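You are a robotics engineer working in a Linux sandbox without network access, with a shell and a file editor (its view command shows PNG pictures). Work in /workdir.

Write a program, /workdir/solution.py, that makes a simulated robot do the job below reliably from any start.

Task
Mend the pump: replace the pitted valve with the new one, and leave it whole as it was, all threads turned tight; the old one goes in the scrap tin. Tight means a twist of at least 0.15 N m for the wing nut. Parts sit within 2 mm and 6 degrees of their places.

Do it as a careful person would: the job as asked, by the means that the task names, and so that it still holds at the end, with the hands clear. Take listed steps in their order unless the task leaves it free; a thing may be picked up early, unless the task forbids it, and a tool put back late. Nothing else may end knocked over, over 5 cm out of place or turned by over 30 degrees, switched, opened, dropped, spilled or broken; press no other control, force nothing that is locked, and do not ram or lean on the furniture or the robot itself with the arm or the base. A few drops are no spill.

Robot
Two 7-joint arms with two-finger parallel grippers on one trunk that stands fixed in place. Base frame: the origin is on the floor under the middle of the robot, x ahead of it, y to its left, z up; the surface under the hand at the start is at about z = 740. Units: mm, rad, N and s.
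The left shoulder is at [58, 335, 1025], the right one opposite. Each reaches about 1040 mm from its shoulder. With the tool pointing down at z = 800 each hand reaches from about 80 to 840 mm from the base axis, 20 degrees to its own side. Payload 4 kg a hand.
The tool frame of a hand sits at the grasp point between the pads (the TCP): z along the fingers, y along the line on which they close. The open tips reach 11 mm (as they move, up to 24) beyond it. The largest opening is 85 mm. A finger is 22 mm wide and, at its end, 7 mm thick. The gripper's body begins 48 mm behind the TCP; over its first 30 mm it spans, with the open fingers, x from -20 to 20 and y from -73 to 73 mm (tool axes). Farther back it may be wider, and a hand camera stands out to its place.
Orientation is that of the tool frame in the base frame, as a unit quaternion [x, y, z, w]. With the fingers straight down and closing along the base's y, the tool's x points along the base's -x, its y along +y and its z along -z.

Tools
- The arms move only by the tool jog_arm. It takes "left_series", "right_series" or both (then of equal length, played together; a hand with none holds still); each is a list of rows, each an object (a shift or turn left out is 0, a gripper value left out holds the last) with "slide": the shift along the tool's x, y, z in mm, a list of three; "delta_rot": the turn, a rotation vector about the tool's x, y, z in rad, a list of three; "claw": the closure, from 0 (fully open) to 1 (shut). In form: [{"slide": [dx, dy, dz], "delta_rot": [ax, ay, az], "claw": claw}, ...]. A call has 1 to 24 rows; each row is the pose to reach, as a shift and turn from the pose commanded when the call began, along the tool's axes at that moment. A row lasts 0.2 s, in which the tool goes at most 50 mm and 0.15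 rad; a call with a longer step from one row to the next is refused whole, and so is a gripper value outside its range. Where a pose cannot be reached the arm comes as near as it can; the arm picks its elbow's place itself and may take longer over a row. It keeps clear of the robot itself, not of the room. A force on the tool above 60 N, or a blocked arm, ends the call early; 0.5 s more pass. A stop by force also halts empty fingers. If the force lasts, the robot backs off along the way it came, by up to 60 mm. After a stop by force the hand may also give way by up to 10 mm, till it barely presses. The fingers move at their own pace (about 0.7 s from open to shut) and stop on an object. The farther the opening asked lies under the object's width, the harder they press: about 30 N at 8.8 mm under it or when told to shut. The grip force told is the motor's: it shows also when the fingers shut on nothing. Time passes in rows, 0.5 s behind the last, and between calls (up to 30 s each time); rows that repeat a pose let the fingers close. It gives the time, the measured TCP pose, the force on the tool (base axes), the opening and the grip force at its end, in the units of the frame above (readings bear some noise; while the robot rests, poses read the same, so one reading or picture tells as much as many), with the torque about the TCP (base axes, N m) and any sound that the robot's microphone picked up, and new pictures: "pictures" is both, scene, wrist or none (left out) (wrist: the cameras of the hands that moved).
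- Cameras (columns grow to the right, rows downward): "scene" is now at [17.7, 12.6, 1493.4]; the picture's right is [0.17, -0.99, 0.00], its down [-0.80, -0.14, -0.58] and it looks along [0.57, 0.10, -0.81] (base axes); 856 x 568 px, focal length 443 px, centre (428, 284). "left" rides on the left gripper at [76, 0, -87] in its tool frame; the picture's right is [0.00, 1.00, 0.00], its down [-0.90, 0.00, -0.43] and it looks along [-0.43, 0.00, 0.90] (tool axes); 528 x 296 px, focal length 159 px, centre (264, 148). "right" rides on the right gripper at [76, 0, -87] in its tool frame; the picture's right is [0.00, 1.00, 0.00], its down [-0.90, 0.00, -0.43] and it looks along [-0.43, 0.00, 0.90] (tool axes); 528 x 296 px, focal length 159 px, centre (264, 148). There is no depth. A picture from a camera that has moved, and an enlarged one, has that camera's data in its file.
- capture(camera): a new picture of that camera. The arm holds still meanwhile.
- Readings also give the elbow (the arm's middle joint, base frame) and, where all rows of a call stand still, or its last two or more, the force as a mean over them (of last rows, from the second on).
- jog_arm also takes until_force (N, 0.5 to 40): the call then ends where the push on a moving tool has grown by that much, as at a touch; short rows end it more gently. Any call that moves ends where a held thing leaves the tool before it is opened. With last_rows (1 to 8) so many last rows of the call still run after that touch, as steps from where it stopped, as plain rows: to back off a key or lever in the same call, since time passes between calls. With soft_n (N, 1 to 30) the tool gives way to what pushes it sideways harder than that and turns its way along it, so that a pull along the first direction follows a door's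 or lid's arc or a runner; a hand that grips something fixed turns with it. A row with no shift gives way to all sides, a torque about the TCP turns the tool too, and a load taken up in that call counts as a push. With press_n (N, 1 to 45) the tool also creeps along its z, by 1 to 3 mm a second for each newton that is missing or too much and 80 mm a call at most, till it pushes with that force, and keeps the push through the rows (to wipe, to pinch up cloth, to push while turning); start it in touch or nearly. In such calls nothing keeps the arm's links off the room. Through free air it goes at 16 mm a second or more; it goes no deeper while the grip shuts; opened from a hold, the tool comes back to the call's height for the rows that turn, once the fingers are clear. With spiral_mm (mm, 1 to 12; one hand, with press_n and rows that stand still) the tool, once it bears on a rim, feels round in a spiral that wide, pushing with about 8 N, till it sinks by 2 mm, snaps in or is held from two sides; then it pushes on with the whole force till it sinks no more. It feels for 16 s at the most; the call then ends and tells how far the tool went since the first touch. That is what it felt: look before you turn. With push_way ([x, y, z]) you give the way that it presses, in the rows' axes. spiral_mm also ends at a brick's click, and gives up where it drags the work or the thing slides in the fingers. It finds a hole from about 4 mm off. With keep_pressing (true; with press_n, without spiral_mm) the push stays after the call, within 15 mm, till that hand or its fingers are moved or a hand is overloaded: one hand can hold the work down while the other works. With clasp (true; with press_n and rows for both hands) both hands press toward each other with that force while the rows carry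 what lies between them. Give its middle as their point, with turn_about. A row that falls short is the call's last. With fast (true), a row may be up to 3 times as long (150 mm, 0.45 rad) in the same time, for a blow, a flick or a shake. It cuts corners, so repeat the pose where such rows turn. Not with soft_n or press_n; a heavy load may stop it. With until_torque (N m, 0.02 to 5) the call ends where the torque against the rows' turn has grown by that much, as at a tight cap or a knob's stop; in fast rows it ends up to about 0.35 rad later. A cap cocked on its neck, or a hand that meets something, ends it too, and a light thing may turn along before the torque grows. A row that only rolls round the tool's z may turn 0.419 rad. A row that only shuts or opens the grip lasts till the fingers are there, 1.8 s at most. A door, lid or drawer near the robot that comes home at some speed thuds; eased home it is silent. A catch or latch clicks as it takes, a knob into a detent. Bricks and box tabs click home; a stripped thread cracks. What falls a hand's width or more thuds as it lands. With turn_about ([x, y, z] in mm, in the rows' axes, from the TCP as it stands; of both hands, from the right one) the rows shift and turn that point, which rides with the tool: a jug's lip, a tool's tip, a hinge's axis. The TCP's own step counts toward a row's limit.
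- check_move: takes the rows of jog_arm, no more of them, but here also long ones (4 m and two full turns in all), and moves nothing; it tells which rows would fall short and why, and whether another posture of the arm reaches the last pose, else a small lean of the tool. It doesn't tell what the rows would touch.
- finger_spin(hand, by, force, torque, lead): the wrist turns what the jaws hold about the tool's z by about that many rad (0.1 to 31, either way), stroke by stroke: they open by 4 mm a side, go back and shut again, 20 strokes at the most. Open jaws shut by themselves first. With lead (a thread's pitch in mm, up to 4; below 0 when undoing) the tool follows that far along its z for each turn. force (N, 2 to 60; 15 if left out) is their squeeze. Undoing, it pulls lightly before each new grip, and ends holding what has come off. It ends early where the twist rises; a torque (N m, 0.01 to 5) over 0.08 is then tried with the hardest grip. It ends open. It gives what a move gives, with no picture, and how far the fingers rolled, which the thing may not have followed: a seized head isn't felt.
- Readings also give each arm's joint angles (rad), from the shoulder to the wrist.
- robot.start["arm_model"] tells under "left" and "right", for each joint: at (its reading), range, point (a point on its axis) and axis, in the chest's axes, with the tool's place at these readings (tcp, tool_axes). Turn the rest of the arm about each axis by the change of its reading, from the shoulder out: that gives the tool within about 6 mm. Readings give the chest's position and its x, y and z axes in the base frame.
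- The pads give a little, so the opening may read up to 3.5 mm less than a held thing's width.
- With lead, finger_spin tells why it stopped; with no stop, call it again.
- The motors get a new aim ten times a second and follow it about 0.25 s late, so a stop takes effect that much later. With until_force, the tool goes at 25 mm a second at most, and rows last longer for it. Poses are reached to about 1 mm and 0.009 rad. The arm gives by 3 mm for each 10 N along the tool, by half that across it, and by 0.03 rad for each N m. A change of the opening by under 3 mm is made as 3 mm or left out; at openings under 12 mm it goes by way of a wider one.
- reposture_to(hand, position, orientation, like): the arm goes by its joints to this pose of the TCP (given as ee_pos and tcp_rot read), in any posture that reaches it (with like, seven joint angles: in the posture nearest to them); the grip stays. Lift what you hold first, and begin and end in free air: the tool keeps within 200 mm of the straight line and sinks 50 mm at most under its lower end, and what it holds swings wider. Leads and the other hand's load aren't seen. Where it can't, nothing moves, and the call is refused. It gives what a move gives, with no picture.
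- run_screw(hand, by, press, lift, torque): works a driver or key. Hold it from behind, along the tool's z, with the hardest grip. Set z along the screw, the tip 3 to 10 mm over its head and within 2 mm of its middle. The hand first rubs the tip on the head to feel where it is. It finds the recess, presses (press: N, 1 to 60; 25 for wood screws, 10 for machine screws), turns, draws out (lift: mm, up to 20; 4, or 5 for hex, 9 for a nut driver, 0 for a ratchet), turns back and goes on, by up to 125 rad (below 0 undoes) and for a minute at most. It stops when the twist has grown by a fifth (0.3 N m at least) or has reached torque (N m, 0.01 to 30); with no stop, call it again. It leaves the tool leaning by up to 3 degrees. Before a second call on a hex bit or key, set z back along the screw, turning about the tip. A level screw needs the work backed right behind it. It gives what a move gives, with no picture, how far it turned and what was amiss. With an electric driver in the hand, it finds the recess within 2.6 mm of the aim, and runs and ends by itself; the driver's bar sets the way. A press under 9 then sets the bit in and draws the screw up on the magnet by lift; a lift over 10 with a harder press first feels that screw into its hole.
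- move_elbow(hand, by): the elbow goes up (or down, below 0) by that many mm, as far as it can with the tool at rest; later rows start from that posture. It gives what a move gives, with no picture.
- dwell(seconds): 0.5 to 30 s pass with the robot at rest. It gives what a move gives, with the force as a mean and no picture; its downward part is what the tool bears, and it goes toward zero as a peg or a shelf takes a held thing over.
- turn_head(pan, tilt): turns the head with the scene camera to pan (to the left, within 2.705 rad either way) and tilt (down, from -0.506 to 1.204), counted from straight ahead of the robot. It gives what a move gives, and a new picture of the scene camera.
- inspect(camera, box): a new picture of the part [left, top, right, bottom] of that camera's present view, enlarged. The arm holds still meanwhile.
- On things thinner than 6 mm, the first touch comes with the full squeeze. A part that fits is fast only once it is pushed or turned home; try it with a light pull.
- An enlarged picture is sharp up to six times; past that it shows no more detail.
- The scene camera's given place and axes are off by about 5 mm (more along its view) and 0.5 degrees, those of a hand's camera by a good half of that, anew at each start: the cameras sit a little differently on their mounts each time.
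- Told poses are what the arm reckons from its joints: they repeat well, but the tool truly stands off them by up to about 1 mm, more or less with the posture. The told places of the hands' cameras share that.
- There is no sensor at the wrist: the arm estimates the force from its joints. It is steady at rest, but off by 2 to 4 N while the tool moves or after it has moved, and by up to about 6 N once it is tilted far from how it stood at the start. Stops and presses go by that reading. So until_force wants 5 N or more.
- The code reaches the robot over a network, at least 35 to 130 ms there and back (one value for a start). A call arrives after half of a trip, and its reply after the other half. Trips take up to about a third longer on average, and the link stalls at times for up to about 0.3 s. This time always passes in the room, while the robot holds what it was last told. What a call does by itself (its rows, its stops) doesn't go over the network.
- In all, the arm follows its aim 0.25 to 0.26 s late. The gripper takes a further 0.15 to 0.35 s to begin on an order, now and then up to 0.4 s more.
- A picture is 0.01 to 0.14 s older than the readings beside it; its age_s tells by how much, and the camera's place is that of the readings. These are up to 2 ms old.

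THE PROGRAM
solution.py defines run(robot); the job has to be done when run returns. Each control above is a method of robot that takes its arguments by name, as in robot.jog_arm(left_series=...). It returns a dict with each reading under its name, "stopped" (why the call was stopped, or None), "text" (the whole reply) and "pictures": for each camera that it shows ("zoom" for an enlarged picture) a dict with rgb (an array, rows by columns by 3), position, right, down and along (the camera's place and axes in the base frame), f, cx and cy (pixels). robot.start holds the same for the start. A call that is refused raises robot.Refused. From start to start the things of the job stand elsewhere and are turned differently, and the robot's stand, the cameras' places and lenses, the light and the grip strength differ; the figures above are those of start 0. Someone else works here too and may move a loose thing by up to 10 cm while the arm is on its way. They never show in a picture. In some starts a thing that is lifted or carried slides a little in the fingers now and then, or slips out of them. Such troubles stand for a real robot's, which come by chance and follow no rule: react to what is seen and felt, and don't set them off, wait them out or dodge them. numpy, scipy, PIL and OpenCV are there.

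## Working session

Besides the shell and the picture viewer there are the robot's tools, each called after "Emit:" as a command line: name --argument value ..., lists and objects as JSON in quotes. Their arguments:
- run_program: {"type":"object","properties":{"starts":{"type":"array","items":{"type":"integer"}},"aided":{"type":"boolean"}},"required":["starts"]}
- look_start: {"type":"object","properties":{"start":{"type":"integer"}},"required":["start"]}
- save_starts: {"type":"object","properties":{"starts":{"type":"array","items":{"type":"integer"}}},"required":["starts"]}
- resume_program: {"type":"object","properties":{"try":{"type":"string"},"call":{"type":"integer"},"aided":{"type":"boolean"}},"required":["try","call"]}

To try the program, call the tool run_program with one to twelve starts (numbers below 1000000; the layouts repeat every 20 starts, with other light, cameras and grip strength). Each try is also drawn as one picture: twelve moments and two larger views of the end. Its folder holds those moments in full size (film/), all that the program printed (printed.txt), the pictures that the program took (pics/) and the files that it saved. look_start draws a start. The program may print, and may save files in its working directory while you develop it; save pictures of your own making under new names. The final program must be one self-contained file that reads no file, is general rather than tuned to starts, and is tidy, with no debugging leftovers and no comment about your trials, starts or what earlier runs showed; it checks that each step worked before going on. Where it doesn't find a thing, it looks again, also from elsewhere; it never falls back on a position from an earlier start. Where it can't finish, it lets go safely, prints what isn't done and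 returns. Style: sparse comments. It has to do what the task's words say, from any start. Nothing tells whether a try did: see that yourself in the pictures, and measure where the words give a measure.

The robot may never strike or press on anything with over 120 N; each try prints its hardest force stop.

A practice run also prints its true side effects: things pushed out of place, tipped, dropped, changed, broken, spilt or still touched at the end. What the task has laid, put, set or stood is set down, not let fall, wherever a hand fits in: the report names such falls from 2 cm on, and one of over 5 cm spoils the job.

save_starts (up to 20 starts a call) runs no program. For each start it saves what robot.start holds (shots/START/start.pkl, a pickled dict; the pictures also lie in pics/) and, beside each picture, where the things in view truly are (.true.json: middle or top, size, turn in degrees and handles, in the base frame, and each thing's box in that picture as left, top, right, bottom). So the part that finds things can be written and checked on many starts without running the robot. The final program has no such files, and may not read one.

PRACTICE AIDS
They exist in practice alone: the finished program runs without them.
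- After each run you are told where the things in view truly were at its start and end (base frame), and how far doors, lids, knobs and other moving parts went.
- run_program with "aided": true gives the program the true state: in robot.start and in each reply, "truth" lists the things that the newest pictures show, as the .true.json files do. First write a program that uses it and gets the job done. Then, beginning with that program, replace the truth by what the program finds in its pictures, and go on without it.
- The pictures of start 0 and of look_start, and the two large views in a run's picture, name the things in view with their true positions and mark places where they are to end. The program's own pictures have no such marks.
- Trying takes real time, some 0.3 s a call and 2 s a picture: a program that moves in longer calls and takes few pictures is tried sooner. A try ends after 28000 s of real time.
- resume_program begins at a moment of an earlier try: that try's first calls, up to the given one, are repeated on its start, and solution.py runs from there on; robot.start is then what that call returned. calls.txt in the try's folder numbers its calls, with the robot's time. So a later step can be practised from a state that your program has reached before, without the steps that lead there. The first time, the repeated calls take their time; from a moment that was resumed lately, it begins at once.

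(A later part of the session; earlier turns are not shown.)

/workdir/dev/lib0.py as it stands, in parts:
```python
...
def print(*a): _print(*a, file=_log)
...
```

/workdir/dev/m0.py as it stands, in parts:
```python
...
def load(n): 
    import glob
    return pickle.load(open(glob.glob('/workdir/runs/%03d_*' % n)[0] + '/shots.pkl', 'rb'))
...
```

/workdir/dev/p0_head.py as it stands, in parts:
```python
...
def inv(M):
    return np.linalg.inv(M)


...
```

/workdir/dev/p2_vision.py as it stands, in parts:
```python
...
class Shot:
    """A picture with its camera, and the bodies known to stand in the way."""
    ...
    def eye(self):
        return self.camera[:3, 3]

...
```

```bash
cd /workdir; cat dev/p2_vision.py dev/m0.py dev/lib0.py dev/tile.py
```

```text
# ---------------------------------------------------------------- fitting shapes to pictures

class Shot:
    """A picture with its camera, and the bodies known to stand in the way."""

    def __init__(self, picture, mount=np.eye(4), screens=()):
        self.rgb = np.ascontiguousarray(picture['rgb'])
        self.f, self.centre = picture['f'], np.array([picture['cx'], picture['cy']]) - 0.5
        told = np.eye(4)
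        axes = np.column_stack([picture[k] for k in ('right', 'down', 'along')])
        told[:3, :3], told[:3, 3] = Rotation.from_matrix(axes).as_matrix(), picture['position']
        self.told, self.camera, self.screens = told, told @ mount, list(screens)
        self.size = np.array(self.rgb.shape[1::-1])
        self.lab = cv2.cvtColor(self.rgb.astype(np.float32) / 255, cv2.COLOR_RGB2Lab)
        self.fields = {}

    @property
    def eye(self):
        return self.camera[:3, 3]

    def project(self, points):
        P = apply(inv(self.camera), points)
        return self.centre + self.f * P[..., :2] / np.maximum(P[..., 2:], 1)

    def on_level(self, pixels, z):
        xy = (np.asarray(pixels, float) - self.centre) / self.f
        ray = np.concatenate([xy, np.ones_like(xy[..., :1])], -1) @ self.camera[:3, :3].T
        return self.eye + ray * (z - self.eye[2]) / ray[..., 2:]

    def scale(self, point):
        """Pixels for each mm at this point."""
        return self.f / max(apply(inv(self.camera), point)[2], 1)

    def tensor(self, blur):
        """Colour gradient as (doubled-angle vector, energy)."""
        if blur not in self.fields:
            lab = cv2.GaussianBlur(self.lab, (0, 0), blur)
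            gx, gy = (cv2.Sobel(lab, cv2.CV_32F, *d, scale=blur / 8) for d in ((1, 0), (0, 1)))
            xx, yy, xy = (gx * gx).sum(2), (gy * gy).sum(2), (gx * gy).sum(2)
            self.fields[blur] = np.dstack([xx - yy, 2 * xy, xx + yy])
        return self.fields[blur]

    def outline(self, body, M, others=(), spacing=5.0):
        """Visible edge points of the body at M: in space, in the picture, and their normals there."""
        body = placed(body, M)
        step = spacing / self.scale(M[:3, 3])
        found = [(shape.edges(apply(inv(L), self.eye), step), L) for shape, L in body]
        P = np.vstack([apply(L, e[:, :3]) for e, L in found])
        T = np.vstack([e[:, 3:] @ L[:3, :3].T for e, L in found])
        uv = self.project(P)
        along = self.project(P + 0.1 * T) - uv
        keep = (uv > 3).all(1) & (uv < self.size - 4).all(1)
        keep &= np.linalg.norm(along, axis=1) > 0.03 * self.scale(M[:3, 3])
        keep[keep] = ~hidden(P[keep], self.eye, body, -0.15)
        keep[keep] = ~hidden(P[keep], self.eye, self.screens + list(others), 0.8)
        return P[keep], uv[keep], unit(along[keep]) @ [[0, 1], [-1, 0]]

    def edges_near(self, uv, normals, span):
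        """For each point, the offset along its normal to the likeliest edge, and that edge's clarity."""
        offsets = np.arange(-span - 1, span + 1.01, 0.5)
        at = (uv[:, None] + offsets[:, None] * normals[:, None]).astype(np.float32)
        t = cv2.remap(self.tensor(1.0), at[..., 0], at[..., 1], cv2.INTER_LINEAR)
        across = (t[..., :2] * doubled(normals)[:, None]).sum(2)
        height = np.sqrt(np.maximum(across + t[..., 2], 0) / 2)
        peak = (height[:, 1:-1] >= height[:, :-2]) & (height[:, 1:-1] > height[:, 2:])
        clarity = (across / (t[..., 2] + FAINT ** 2))[:, 1:-1]
        merit = peak * np.maximum(clarity, 0) * height[:, 1:-1] ** 0.3 * np.exp(-(offsets[1:-1] / span) ** 2)
        rows, k = np.arange(len(uv)), merit.argmax(1)
        a, b, c = (height[rows, k + i] for i in range(3))
        fine = np.clip(0.25 * (a - c) / np.minimum(a - 2 * b + c, -1e-6), -0.25, 0.25)
        return offsets[k + 1] + fine, np.maximum(clarity[rows, k], 0) * (merit[rows, k] > 0)


FAINT = 0.9


def doubled(normals):
    return np.column_stack([normals[:, 0] ** 2 - normals[:, 1] ** 2, 2 * normals[:, 0] * normals[:, 1]])


def agreement(body, M, shots, others=()):
    """Share of the body's visible edges that the pictures bear out."""
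    marks = []
    for shot in shots:
        _, uv, normals = shot.outline(body, M, others)
        if len(uv):
            offset, clarity = shot.edges_near(uv, normals, 2.5)
            marks.append(clarity * np.exp(-(offset / 2) ** 2))
    return float(np.concatenate(marks).mean()) if sum(map(len, marks)) > 15 else 0.0


def refine(body, M, shots, frame, slack, others=(), spans=(8, 5, 3, 2)):
    """Draws the body onto the pictures' edges. slack: its play along and about the frame's axes."""
    slack, x, back = np.maximum(np.array(slack, float), 1e-5), np.zeros(6), inv(frame)

    def moved(x):
        return frame @ pose(x[:3], x[3:]) @ back

    for span in spans:
        pairs = []
        for shot in shots:
            P, uv, normals = shot.outline(body, moved(x) @ M, others)
            if len(P):
                offset, clarity = shot.edges_near(uv, normals, span)
                pairs.append((shot, apply(inv(moved(x)), P), normals, (uv * normals).sum(1) + offset, clarity))
        if not pairs:
            break

        def misfit(x):
            return np.concatenate([(s.project(apply(moved(x), P)) * n).sum(1) - goal for s, P, n, goal, _ in pairs])

        clarity, e = np.concatenate([p[4] for p in pairs]), misfit(x)
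        J = np.column_stack([(misfit(x + d) - e) / d.sum() for d in np.diag([1e-2] * 3 + [1e-4] * 3)])
        change = np.zeros(6)
        for _ in range(4):
            w = 0.2 * clarity ** 2 / (1 + ((e + J @ change) / (0.4 * span)) ** 2)
            change = -np.linalg.solve(J.T * w @ J + np.diag(slack ** -2), J.T * w @ e + x / slack ** 2)
        x = x + change
    return moved(x) @ M


def search(body, guesses, shot, radius, others=(), keep=3):
    """Slides each guessed pose over its level by up to radius; gives the best matches."""
    scale = shot.scale(guesses[0][:3, 3])
    cell = max(1, int(round(0.6 * scale)))
    t = shot.tensor(max(1.0, 0.6 * cell))
    field = cv2.resize(t[..., :2] / (t[..., 2:] + (1.5 * FAINT) ** 2), None, fx=1 / cell, fy=1 / cell,
                       interpolation=cv2.INTER_AREA)
    n = int(radius * scale / cell) + 1
    field = np.pad(cv2.GaussianBlur(field, (0, 0), 0.7), ((n, n + 1), (n, n + 1), (0, 0)))
    windows = np.lib.stride_tricks.sliding_window_view(field, (2 * n + 1, 2 * n + 1), axis=(0, 1))
    found = []
    for M in guesses:
        P, uv, normals = shot.outline(body, M, others, spacing=3.0 * cell)
        if len(P) < 12:
            continue
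        u, v = ((uv + 0.5) / cell).astype(int).T
        score = np.einsum('nc,ncij->ij', doubled(normals).astype(np.float32), windows[v, u]) / (len(P) + 10)
        dv, du = np.unravel_index(score.argmax(), score.shape)
        middle = P.mean(0)
        goal = shot.on_level(shot.project(middle) + cell * np.array([du - n, dv - n]), middle[2])
        found.append((score.max(), pose(goal - middle) @ M))
    return [M for _, M in sorted(found, key=lambda f: -f[0])[:keep]]


import sys, pickle
sys.path.insert(0, '/workdir/dev')
exec(open('/workdir/dev/p0_head.py').read() + open('/workdir/dev/p1_shapes.py').read() + open('/workdir/dev/p2_vision.py').read())
from tile import tile
np.set_printoptions(suppress=True, precision=3, linewidth=200)
def load(n): 
    import glob
    return pickle.load(open(glob.glob('/workdir/runs/%03d_*' % n)[0] + '/shots.pkl', 'rb'))
def draw(shot, items, k=2, others=()):
    im = cv2.resize(shot.rgb[..., ::-1].copy(), None, fx=k, fy=k, interpolation=cv2.INTER_CUBIC)
    for i, (body, M) in enumerate(items):
        oth = list(others) + sum([placed(b, m) for j, (b, m) in enumerate(items) if j != i], [])
        P, uv, n = shot.outline(body, M, oth, spacing=3)
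        for u, v in (uv + 0.5) * k - 0.5:
            cv2.circle(im, (int(round(u * 16)), int(round(v * 16))), 14, [(255, 0, 0), (0, 0, 255), (255, 0, 255), (255, 255, 0)][i % 4], -1, cv2.LINE_AA, 4)
    return im
import numpy as np, cv2, json, pickle, time
from scipy.spatial.transform import Rotation as Rot

DOWN = np.diag([-1.0, 1.0, -1.0])
def rz(a): return Rot.from_rotvec([0, 0, a]).as_matrix()
def ry(a): return Rot.from_rotvec([0, a, 0]).as_matrix()
def proj(p, X):
    d = np.asarray(X, float) - p['position']
    z = d @ p['along']
    return np.stack([p['cx'] + p['f'] * (d @ p['right']) / z, p['cy'] + p['f'] * (d @ p['down']) / z], -1)

SHOTS = []
_log = open('log.txt', 'w', buffering=1)
np.set_printoptions(suppress=True, precision=3, linewidth=200)
_print = print
def print(*a): _print(*a, file=_log)
def show(r, *names): print([(t['name'], t['centre'], t['yaw'], t['tilt']) for t in r['truth'] if any(n in t['name'] for n in names)])
def roll(A, a, **kw):
    n = int(np.ceil(abs(a) / 0.41))
    return A.jog([dict(delta_rot=[0, 0, a * (i + 1) / n]) for i in range(n)], **kw)

class Arm:
    def __init__(s, robot, side):
        s.robot, s.side = robot, side
        s.take(robot.start)
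        s.cam0 = robot.start['pictures'].get(side) if robot.start.get('pictures') else None
    def take(s, r):
        s.r = r
        s.p = np.array(r[s.side + '_ee_pos'], float)
        s.R = Rot.from_quat(r[s.side + '_tcp_rot']).as_matrix()
        s.w = r[s.side + '_gripper_width']
        s.q = r[s.side + '_joint angles']
        return r
    def say(s, tag=''):
        r = s.r
        k = s.side
        print(tag, 't', r['time'], 'p', s.p, 'rv', np.round(Rot.from_matrix(s.R @ DOWN).as_rotvec(), 3), 'w', s.w, 'g', r[k + '_grasp_force'], 'F', r[k + '_force'], 'M', r[k + '_moment'], 'q7', s.q[6], 'stop', str(r['stopped'])[:70])
        extra = [l for l in r['text'].split('\n') if not l.startswith(('left_', 'right_', 'time', 'chest', 'head', 'left joints', 'right joints', 'stopped'))]
        if extra: print('    ', extra)
    def jog(s, rows, **kw):
        return s.take(s.robot.jog_arm(**{s.side + '_series': rows}, **kw))
    def go(s, p, R=None, claw=None, step=35, turn=0.14, **kw):
        R = s.R if R is None else R
        while True:
            d = s.R.T @ (np.asarray(p, float) - s.p)
            rv = Rot.from_matrix(s.R.T @ R).as_rotvec()
            n = int(max(1, np.ceil(np.linalg.norm(d) / step), np.ceil(np.linalg.norm(rv) / turn)))
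            rows = [dict(slide=list(d * (i + 1) / n), delta_rot=list(rv * (i + 1) / n)) for i in range(min(n, 24))]
            if claw is not None:
                for r in rows: r['claw'] = claw
            r = s.jog(rows, **kw)
            if n <= 24 or r['stopped']: return r
    def fine(s, p, R):
        s.go(p, R)
        if np.linalg.norm(s.p - p) > 0.3: s.go(p, R)
    def grip(s, w):
        return s.jog([dict(claw=float(np.clip(1 - w / 85, 0, 1)))])
    def zoom(s, X, half, tag=''):
        cam = dict(position=s.p + s.R @ [76, 0, -87], right=s.R @ [0, 1, 0], down=s.R @ [-.902, 0, -.431], along=s.R @ [-.431, 0, .902], f=s.f, cx=264, cy=148)
        u, v = proj(cam, X)
        hw, hh = half, half * 296 / 528
        u = np.clip(u, hw, 528 - hw); v = np.clip(v, hh, 296 - hh)
        r = s.robot.inspect(camera=s.side, box=[int(u - hw), int(v - hh), int(u + hw), int(v + hh)])
        pic = r['pictures']['zoom']
        SHOTS.append(dict(tag=tag, side=s.side, pic=pic, p=s.p.copy(), R=s.R.copy(), w=s.w, truth=r.get('truth')))
        return pic
def dump():
    pickle.dump(SHOTS, open('shots.pkl', 'wb'))
def things(r, name):
    return [t for t in r['truth'] if t['name'] == name]
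import cv2, numpy as np, pickle, sys
def tile(ims, cols, out, w=None, labels=None):
    w = w or 1600 // cols
    h = int(w * ims[0].shape[0] / ims[0].shape[1])
    T = []
    for i, im in enumerate(ims):
        t = cv2.resize(im, (w, h), interpolation=cv2.INTER_AREA if im.shape[1] > w else cv2.INTER_CUBIC)
        if labels: cv2.putText(t, str(labels[i]), (4, 16), 0, 0.5, (0, 0, 255), 2)
        T.append(t)
    while len(T) % cols: T.append(np.zeros_like(T[0]))
    cv2.imwrite(out, np.vstack([np.hstack(T[k:k + cols]) for k in range(0, len(T), cols)]))
if __name__ == '__main__':
    S = pickle.load(open(sys.argv[1] + '/shots.pkl', 'rb'))
    idx = eval(sys.argv[3]) if len(sys.argv) > 3 else range(len(S))
    tile([S[i]['pic']['rgb'][..., ::-1].copy() for i in idx], int(sys.argv[2]), '/workdir/pics/t.png', labels=['%d %s' % (i, S[i]['tag']) for i in idx])
```

```bash
cd /workdir; python3 dev/tile.py runs/003_start1 4; cp pics/t.png pics/t3.png; python3 dev/tile.py runs/008_start1 4; cp pics/t.png pics/t8.png; python3 - <<'E'
import pickle
s=pickle.load(open('shots/1/start.pkl','rb'))
print(s.keys())
print({k:v for k,v in s['pictures']['left'].items() if k!='rgb'})
print({k:v for k,v in s['pictures']['scene'].items() if k!='rgb'})
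import json,glob
for t in json.load(open(glob.glob('shots/1/pics/*scene*.true.json')[0])): print(t)
E
ls shots/1/pics
```

```text
dict_keys(['stopped', 'text', 'time', 'left_ee_pos', 'left_tcp_rot', 'left_force', 'left_moment', 'left_gripper_width', 'left_grasp_force', 'left_joint angles', 'left_elbow', 'right_ee_pos', 'right_tcp_rot', 'right_force', 'right_moment', 'right_gripper_width', 'right_grasp_force', 'right_joint angles', 'right_elbow', 'chest position', 'chest axes', 'head pan, tilt', 'pictures', 'arm_model'])
{'position': array([ 364.1,  135.6, 1215.5]), 'right': array([-3.e-04,  1.e+00, -8.e-04]), 'down': array([9.033e-01, 6.000e-04, 4.290e-01]), 'along': array([ 4.290e-01, -5.000e-04, -9.033e-01]), 'f': 159.3, 'cx': 264.0, 'cy': 148.0, 'age_s': 0.025}
{'position': array([  20.8,    3.3, 1495.8]), 'right': array([ 0.0428, -0.9991,  0.    ]), 'down': array([-0.792 , -0.0339, -0.6096]), 'along': array([ 0.609 ,  0.0261, -0.7927]), 'f': 364.4, 'cx': 428.0, 'cy': 284.0, 'age_s': 0.048}
time_s
things
000_left.json
000_left.png
000_left.true.json
000_right.json
000_right.png
000_right.true.json
000_scene.json
000_scene.png
000_scene.true.json
```

View /workdir/pics/t3.png

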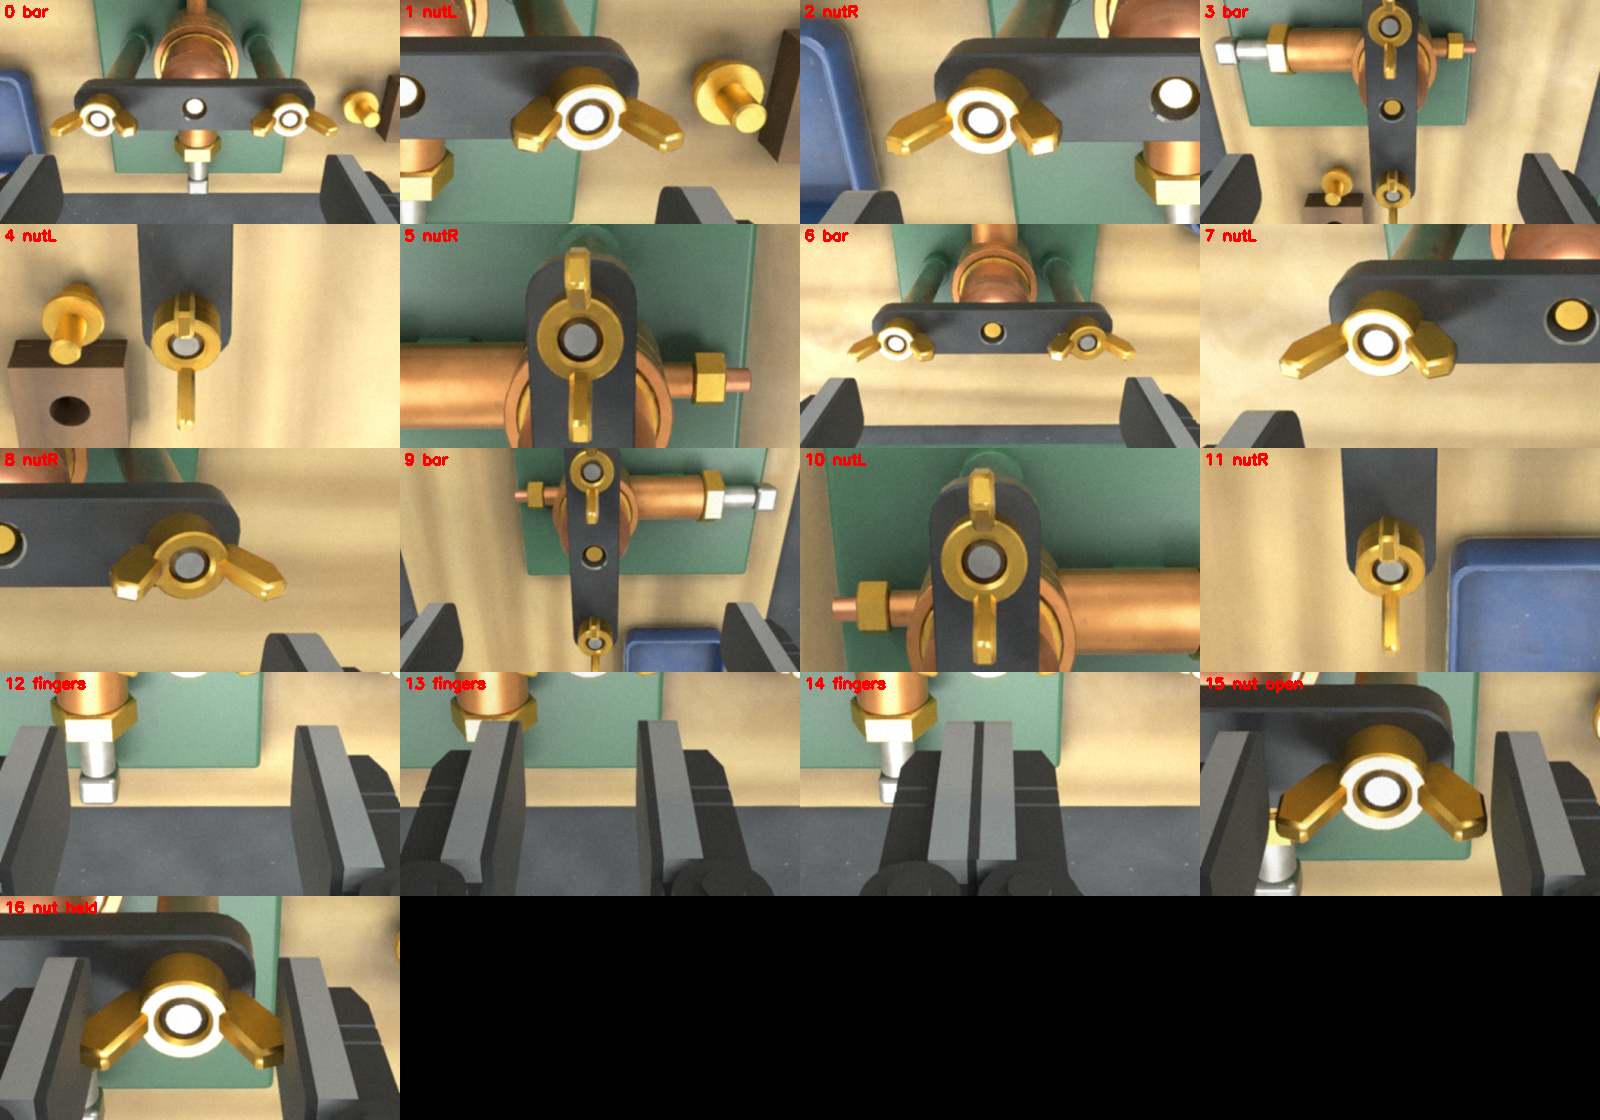

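View /workdir/pics/t8.png

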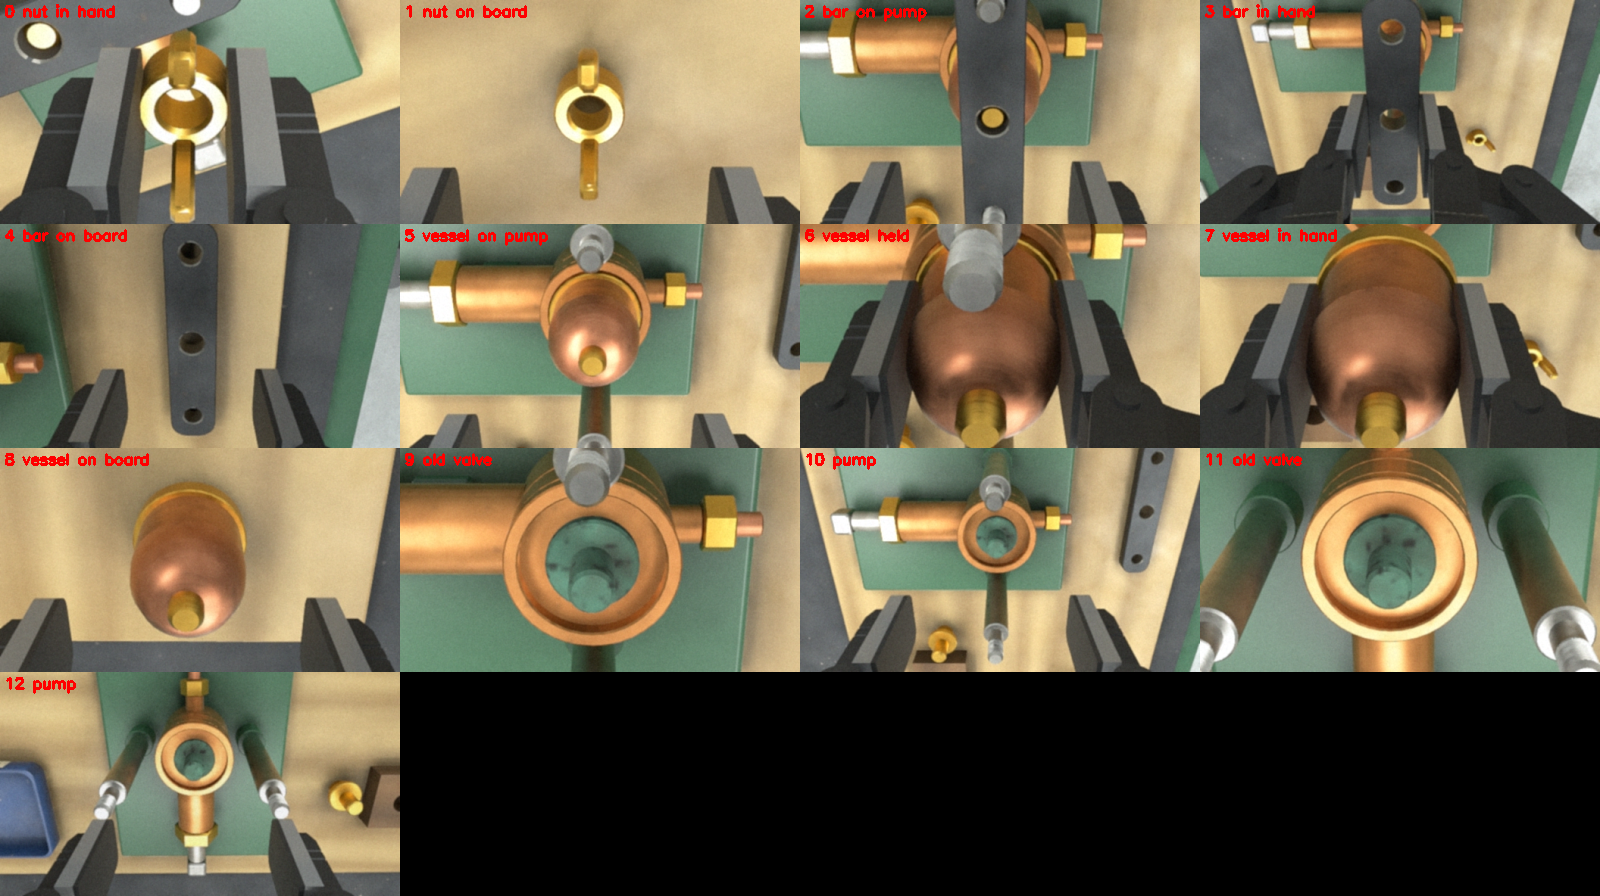

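```bash
cd /workdir; python3 - <<'E'
import json,glob
for t in json.load(open('shots/1/pics/000_scene.true.json'))['things']: print(t)
exec(open('dev/m0.py').read())
for n in (3,7,8,9,10,13):
    for i,s in enumerate(load(n)):
        T=np.eye(4);T[:3,:3]=s['R'];T[:3,3]=s['p']
        sh=Shot(s['pic'])
        C=inv(T)@sh.told
        print(n,i,s['tag'],s['p'],s['w'],round(s['pic']['f']),s['pic']['rgb'].shape,s['pic']['cx'],s['pic']['cy'],C[:3,3],C[:3,2])
E
```

```text
{'name': 'new valve', 'centre': [565.0, 121.0, 773.0], 'size': [26.0, 26.0, 36.0], 'yaw': 31.0, 'tilt': 0, 'foot_top_z': [755.0, 791.0], 'box': [386, 277, 396, 290]}
{'name': 'air vessel', 'centre': [515.0, 0.0, 838.0], 'size': [40.0, 40.0, 55.0], 'yaw': -90.0, 'tilt': 0, 'foot_top_z': [811.0, 866.0], 'box': [431, 276, 449, 298]}
{'name': 'clamp bar', 'centre': [515.0, 0.0, 864.0], 'size': [106.0, 22.0, 10.0], 'yaw': -90.0, 'tilt': 0, 'foot_top_z': [859.0, 869.0], 'box': [416, 272, 465, 283]}
{'name': 'wing nut', 'centre': [515.0, 40.0, 879.0], 'size': [34.0, 16.0, 21.0], 'yaw': -90.0, 'tilt': 0, 'foot_top_z': [869.0, 890.0], 'box': [414, 269, 430, 278]}
{'name': 'wing nut', 'centre': [515.0, -40.0, 879.0], 'size': [34.0, 16.0, 21.0], 'yaw': -90.0, 'tilt': 0, 'foot_top_z': [869.0, 890.0], 'box': [451, 270, 467, 279]}
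{'name': 'pump tin', 'top': [580.0, -175.0, 759.0], 'size': [94.0, 79.0], 'yaw': -90.0}
{'name': 'scrap tin', 'centre': [580.0, -175.0, 766.0], 'size': [100.0, 85.0, 22.0], 'yaw': -90.0, 'tilt': 0, 'foot_top_z': [755.0, 777.0], 'box': [489, 268, 533, 300]}
{'name': 'feed pump', 'centre': [545.0, 0.0, 817.0], 'size': [140.0, 170.0, 123.0], 'yaw': -90.0, 'tilt': 0, 'foot_top_z': [755.0, 878.0], 'box': [409, 260, 469, 326]}
{'name': 'pump kit board', 'centre': [510.0, 0.0, 758.0], 'size': [500.0, 300.0, 30.0], 'yaw': -90.0, 'tilt': 0, 'foot_top_z': [743.0, 773.0], 'box': [324, 258, 554, 371]}
{'name': 'safety valve', 'centre': [455.0, 315.0, 769.0], 'size': [38.0, 38.0, 58.0], 'yaw': -90.0, 'tilt': 0, 'foot_top_z': [740.0, 798.0], 'box': [293, 307, 314, 332]}
{'name': 'grease cup', 'centre': [375.0, 315.0, 758.0], 'size': [29.0, 29.0, 36.0], 'yaw': -90.0, 'tilt': 0, 'foot_top_z': [740.0, 776.0], 'box': [286, 343, 303, 361]}
{'name': 'engine lamp', 'centre': [453.0, 385.0, 773.0], 'size': [32.0, 35.0, 66.0], 'yaw': -90.0, 'tilt': 0, 'foot_top_z': [740.0, 806.0], 'box': [262, 306, 285, 330]}
3 0 bar [515.6   0.2 925.7] 85.2 478 (296, 528, 3) 267.0 124.0 [ 75.676  -0.723 -87.247] [-0.431  0.001  0.902]
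3 1 nutL [515.6   0.2 925.7] 85.2 943 (296, 528, 3) 21.3 88.8 [ 75.576  -0.724 -87.348] [-0.431  0.001  0.902]
3 2 nutR [515.6   0.2 925.7] 85.2 956 (296, 528, 3) 516.0 91.0 [ 75.576  -0.724 -87.348] [-0.431  0.001  0.903]
3 3 bar [515.1  -0.2 924.7] 85.2 476 (296, 528, 3) 264.0 122.6 [ 76.528  -0.741 -87.525] [-0.43  -0.     0.903]
3 4 nutL [515.1  -0.2 924.7] 85.2 956 (296, 528, 3) 264.0 -113.0 [ 76.528  -0.741 -87.525] [-0.43  -0.     0.903]
3 5 nutR [515.1  -0.2 924.7] 85.2 943 (296, 528, 3) 264.0 325.6 [ 76.528  -0.741 -87.525] [-0.43  -0.     0.903]
3 6 bar [515.1  -0.2 925.6] 85.2 476 (296, 528, 3) 267.0 122.6 [ 77.1     0.749 -87.198] [-0.43  -0.001  0.903]
3 7 nutL [515.1  -0.2 925.6] 85.2 956 (296, 528, 3) 516.0 85.0 [ 77.1     0.749 -87.198] [-0.43  -0.001  0.903]
3 8 nutR [515.1  -0.2 925.6] 85.2 956 (296, 528, 3) 24.0 85.0 [ 77.1     0.748 -87.098] [-0.43  -0.001  0.903]
3 9 bar [515.1  -1.  925.2] 85.2 478 (296, 528, 3) 267.0 124.0 [ 75.671   0.709 -86.779] [-0.431  0.     0.902]
3 10 nutL [515.1  -1.  925.2] 85.2 943 (296, 528, 3) 269.9 331.5 [ 75.671   0.709 -86.779] [-0.431  0.     0.902]
3 11 nutR [515.1  -1.  925.2] 85.2 956 (296, 528, 3) 270.0 -107.0 [ 75.771   0.709 -86.678] [-0.431  0.     0.902]
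3 12 fingers [515.   39.7 950.2] 40.5 943 (296, 528, 3) 264.0 -35.5 [ 75.7    -0.874 -87.098] [-0.431  0.     0.902]
3 13 fingers [515.   39.7 950.2] 20.4 943 (296, 528, 3) 264.0 -35.5 [ 75.7    -0.874 -87.098] [-0.431  0.     0.902]
3 14 fingers [515.   39.8 950.2] 0.0 943 (296, 528, 3) 264.0 -35.5 [ 75.7    -0.974 -87.098] [-0.431  0.     0.902]
3 15 nut open [514.6  39.8 895.7] 39.9 956 (296, 528, 3) 264.0 -29.0 [ 75.749  -0.7   -87.198] [-0.432  0.001  0.902]
3 16 nut held [514.9  40.3 896. ] 33.6 956 (296, 528, 3) 270.0 -23.0 [ 75.949  -0.726 -87.099] [-0.432  0.001  0.902]
7 0 k0 [514.9  40.2 896.7] 15.9 956 (296, 528, 3) 270.0 -23.0 [ 75.702   0.035 -87.428] [-0.432  0.     0.902]
7 1 k1 [515.8  39.9 897.5] 15.9 956 (296, 528, 3) 270.0 -11.0 [ 75.656  -0.463 -87.456] [-0.431  0.     0.903]
7 2 k2 [515.8  39.8 899.5] 15.9 943 (296, 528, 3) 269.9 0.0 [ 75.531  -0.284 -87.396] [-0.43  -0.     0.903]
7 3 k3 [515.9  39.7 900.6] 15.9 956 (296, 528, 3) 270.0 1.0 [ 75.485  -0.085 -87.275] [-0.43   0.     0.903]
7 4 k4 [515.4  40.  902.1] 15.9 956 (296, 528, 3) 270.0 7.0 [ 75.207  -0.65  -87.494] [-0.43   0.001  0.903]
7 5 k5 [515.7  39.8 903.1] 15.9 956 (296, 528, 3) 270.0 13.0 [ 75.485  -0.232 -87.125] [-0.43   0.001  0.903]
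7 6 k6 [515.1  39.7 906.8] 15.9 956 (296, 528, 3) 264.0 25.0 [ 75.379  -0.138 -87.187] [-0.431 -0.     0.902]
7 7 up [514.9  40.2 936.9] 15.9 943 (296, 528, 3) 269.9 -11.8 [ 75.433   0.055 -87.218] [-0.43  -0.001  0.903]
7 8 stud [514.9  40.2 936.9] 15.9 956 (296, 528, 3) 270.0 133.0 [ 75.433   0.055 -87.218] [-0.43  -0.001  0.903]
8 0 nut in hand [515.1  40.4 937.2] 15.9 943 (296, 528, 3) 269.9 -35.5 [ 75.631  -0.395 -86.919] [-0.43  -0.001  0.903]
8 1 nut on board [429.8 130.6 822.2] 43.5 943 (296, 528, 3) 269.9 112.5 [ 75.213  -0.525 -86.989] [-0.431  0.001  0.903]
8 2 bar on pump [515.3  -0.1 929.7] 43.5 637 (296, 528, 3) 264.0 140.0 [ 76.629  -0.725 -87.423] [-0.429  0.     0.903]
8 3 bar in hand [515.  -0. 921.] 21.9 380 (296, 528, 3) 266.4 83.5 [ 77.029  -0.686 -87.328] [-0.43  -0.     0.903]
8 4 bar on board [400.3  -0.3 822.4] 44.7 478 (296, 528, 3) 264.0 136.0 [ 77.169  -0.823 -86.872] [-0.433 -0.     0.902]
8 5 vessel on pump [515.1  -0.1 930.8] 54.9 637 (296, 528, 3) 264.0 172.0 [ 77.046  -0.739 -86.979] [-0.431 -0.     0.902]
8 6 vessel held [515.    0.3 846.8] 36.0 637 (296, 528, 3) 264.0 4.0 [ 76.977  -0.67  -87.207] [-0.431  0.     0.902]
8 7 vessel in hand [514.6   0.1 922.6] 36.0 637 (296, 528, 3) 264.0 8.0 [ 77.099  -0.955 -86.898] [-0.431 -0.001  0.902]
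8 8 vessel on board [429.9 200.1 831.4] 60.0 637 (296, 528, 3) 264.0 116.0 [ 76.703  -0.512 -87.098] [-0.431 -0.001  0.903]
8 9 old valve [515.8  -0.4 914.4] 60.0 956 (296, 528, 3) 264.0 205.0 [ 77.102  -0.828 -86.998] [-0.431  0.001  0.902]
8 10 pump [515.8  -0.4 914.4] 60.0 420 (296, 528, 3) 264.0 140.1 [ 77.102  -0.828 -86.998] [-0.431  0.001  0.902]
8 11 old valve [514.2   1.1 914.8] 60.0 943 (296, 528, 3) 269.9 201.3 [ 75.648  -1.    -87.195] [-0.431  0.001  0.902]
8 12 pump [514.2   1.1 914.8] 60.0 420 (296, 528, 3) 266.6 140.1 [ 75.249  -1.202 -87.696] [-0.432  0.006  0.902]
9 0 valve side [555.1 120.5 835.4] 51.3 956 (296, 528, 3) 264.0 319.0 [ 75.419  -0.087 -86.137] [-0.431 -0.002  0.902]
9 1 pump side [555.1 120.5 835.4] 51.3 417 (296, 528, 3) 691.5 128.4 [ 75.489  -0.086 -86.208] [-0.431 -0.002  0.902]
9 2 nut side [429.6 129.8 845.1] 51.3 956 (296, 528, 3) 270.0 463.0 [ 75.507  -0.49  -86.833] [-0.431 -0.002  0.902]
9 3 vessel side [429.6 129.8 845.1] 51.3 637 (296, 528, 3) -72.0 288.0 [ 75.507  -0.49  -86.833] [-0.431 -0.002  0.902]
9 4 nut wing [430.4 130.3 861.2] 51.3 943 (296, 528, 3) 264.0 201.3 [ 76.712  -1.682 -87.258] [-0.43   0.001  0.903]
9 5 valve far [480.2 160.  849.3] 51.3 956 (296, 528, 3) 444.0 -179.0 [ 75.604  -0.673 -87.407] [-0.43   0.     0.903]
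9 6 valve top [599.7 121.4 830.2] 51.3 956 (296, 528, 3) 270.0 313.0 [ 75.876  -0.371 -87.248] [-0.431 -0.001  0.902]
9 7 fingers 85 [479.9 139.9 850.3] 85.2 478 (296, 528, 3) 267.0 43.0 [ 75.429  -0.724 -87.253] [-0.43   0.001  0.903]
9 8 fingers 50 [479.9 139.9 850.3] 50.1 478 (296, 528, 3) 267.0 43.0 [ 75.429  -0.724 -87.253] [-0.43   0.001  0.903]
9 9 fingers 25 [479.9 139.9 850.3] 25.2 478 (296, 528, 3) 267.0 43.0 [ 75.429  -0.724 -87.253] [-0.43   0.001  0.903]
9 10 fingers 0 [479.9 139.9 850.3] 0.0 478 (296, 528, 3) 267.0 43.0 [ 75.429  -0.724 -87.253] [-0.43   0.001  0.903]
9 11 old in hand [513.    1.4 873.2] 0.0 956 (296, 528, 3) 270.0 -17.0 [ 75.804  -0.575 -87.299] [-0.43   0.     0.903]
9 12 tin [ 579.8 -175.3  839. ] 30.0 420 (296, 528, 3) 264.0 145.4 [ 75.423  -0.628 -87.45 ] [-0.431  0.001  0.902]
9 13 empty [535.2  -0.6 915.5] 30.0 956 (296, 528, 3) 264.0 301.0 [ 75.531  -0.572 -87.253] [-0.43  -0.     0.903]
9 14 empty [515.    0.4 915.1] 30.0 943 (296, 528, 3) 264.0 207.2 [ 76.97   -0.579 -87.273] [-0.431  0.001  0.902]
9 15 new in hand [564.6 120.4 929.9] 11.7 943 (296, 528, 3) 269.9 -11.8 [ 75.499  -0.502 -87.302] [-0.43   0.     0.903]
9 16 new in [516.3   0.7 915.9] 23.7 943 (296, 528, 3) 269.9 213.1 [ 75.478  -0.847 -87.146] [-0.43   0.001  0.903]
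9 17 vessel in [517.9  -2.4 910.6] 56.1 637 (296, 528, 3) 256.0 148.0 [ 76.623  -0.984 -87.693] [-0.43  -0.001  0.903]
9 18 bar on [516.2   0.3 951.5] 43.5 637 (296, 528, 3) 264.0 172.0 [ 76.673  -1.148 -87.114] [-0.431  0.002  0.902]
9 19 nut on stud [515.8  40.1 917. ] 15.9 956 (296, 528, 3) 270.0 37.0 [ 75.358  -0.145 -87.245] [-0.43  -0.     0.903]
10 0 old in hand [515.4  -0.1 900.7] 12.0 943 (296, 528, 3) 264.0 -11.8 [ 76.955  -0.528 -87.217] [-0.431 -0.002  0.902]
10 1 tin [ 579.9 -174.2  844.6] 29.7 420 (296, 528, 3) 266.6 150.6 [ 75.575  -0.625 -87.347] [-0.43   0.001  0.903]
10 2 empty [535.    0.7 914.9] 29.7 956 (296, 528, 3) 270.0 295.0 [ 75.5    -0.8   -87.199] [-0.431 -0.     0.902]
10 3 empty [515.5   0.4 914.8] 29.7 956 (296, 528, 3) 264.0 211.0 [ 76.85   -0.736 -87.518] [-0.43  -0.     0.903]
10 4 new in hand [563.6 119.7 930.5] 12.0 956 (296, 528, 3) 270.0 -17.0 [ 75.471  -0.655 -86.652] [-0.433 -0.001  0.901]
10 5 new in [516.5   0.1 883.2] 23.7 943 (296, 528, 3) 258.1 142.1 [ 76.722  -0.557 -87.291] [-0.43  -0.001  0.903]
10 6 vessel in [516.2   0.5 893.7] 56.1 637 (296, 528, 3) 260.0 128.0 [ 76.977  -0.515 -87.408] [-0.431 -0.001  0.902]
10 7 bar on [515.6   1.5 942. ] 44.7 637 (296, 528, 3) 264.0 160.0 [ 76.824  -1.128 -87.597] [-0.43  -0.002  0.903]
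10 8 nut on stud [515.7  39.8 903.2] 15.9 956 (296, 528, 3) 270.0 -17.0 [ 75.478  -0.439 -87.152] [-0.43   0.001  0.903]
13 0 bar stuck [515.1   0.2 893.1] 21.9 420 (296, 528, 3) 264.0 74.1 [ 76.778  -0.753 -87.406] [-0.431 -0.001  0.902]
13 1 bar stuck [515.1   0.2 893.1] 21.9 956 (296, 528, 3) 264.0 265.0 [ 76.778  -0.753 -87.406] [-0.431 -0.001  0.902]
13 2 nut on stud [515.5 -39.9 892.7] 15.9 956 (296, 528, 3) 270.0 -77.0 [ 76.711   1.075 -87.065] [-0.431  0.001  0.902]
13 3 nut on stud [515.5 -40.  892.7] 44.4 956 (296, 528, 3) 270.0 -77.0 [ 76.738   0.75  -87.349] [-0.43  -0.     0.903]
```

```bash
cd /workdir; python3 dev/tile.py runs/009_start1 3; cp pics/t.png pics/t9.png; python3 dev/tile.py runs/010_start1 3; cp pics/t.png pics/t10.png
```

```text
(no output)
```

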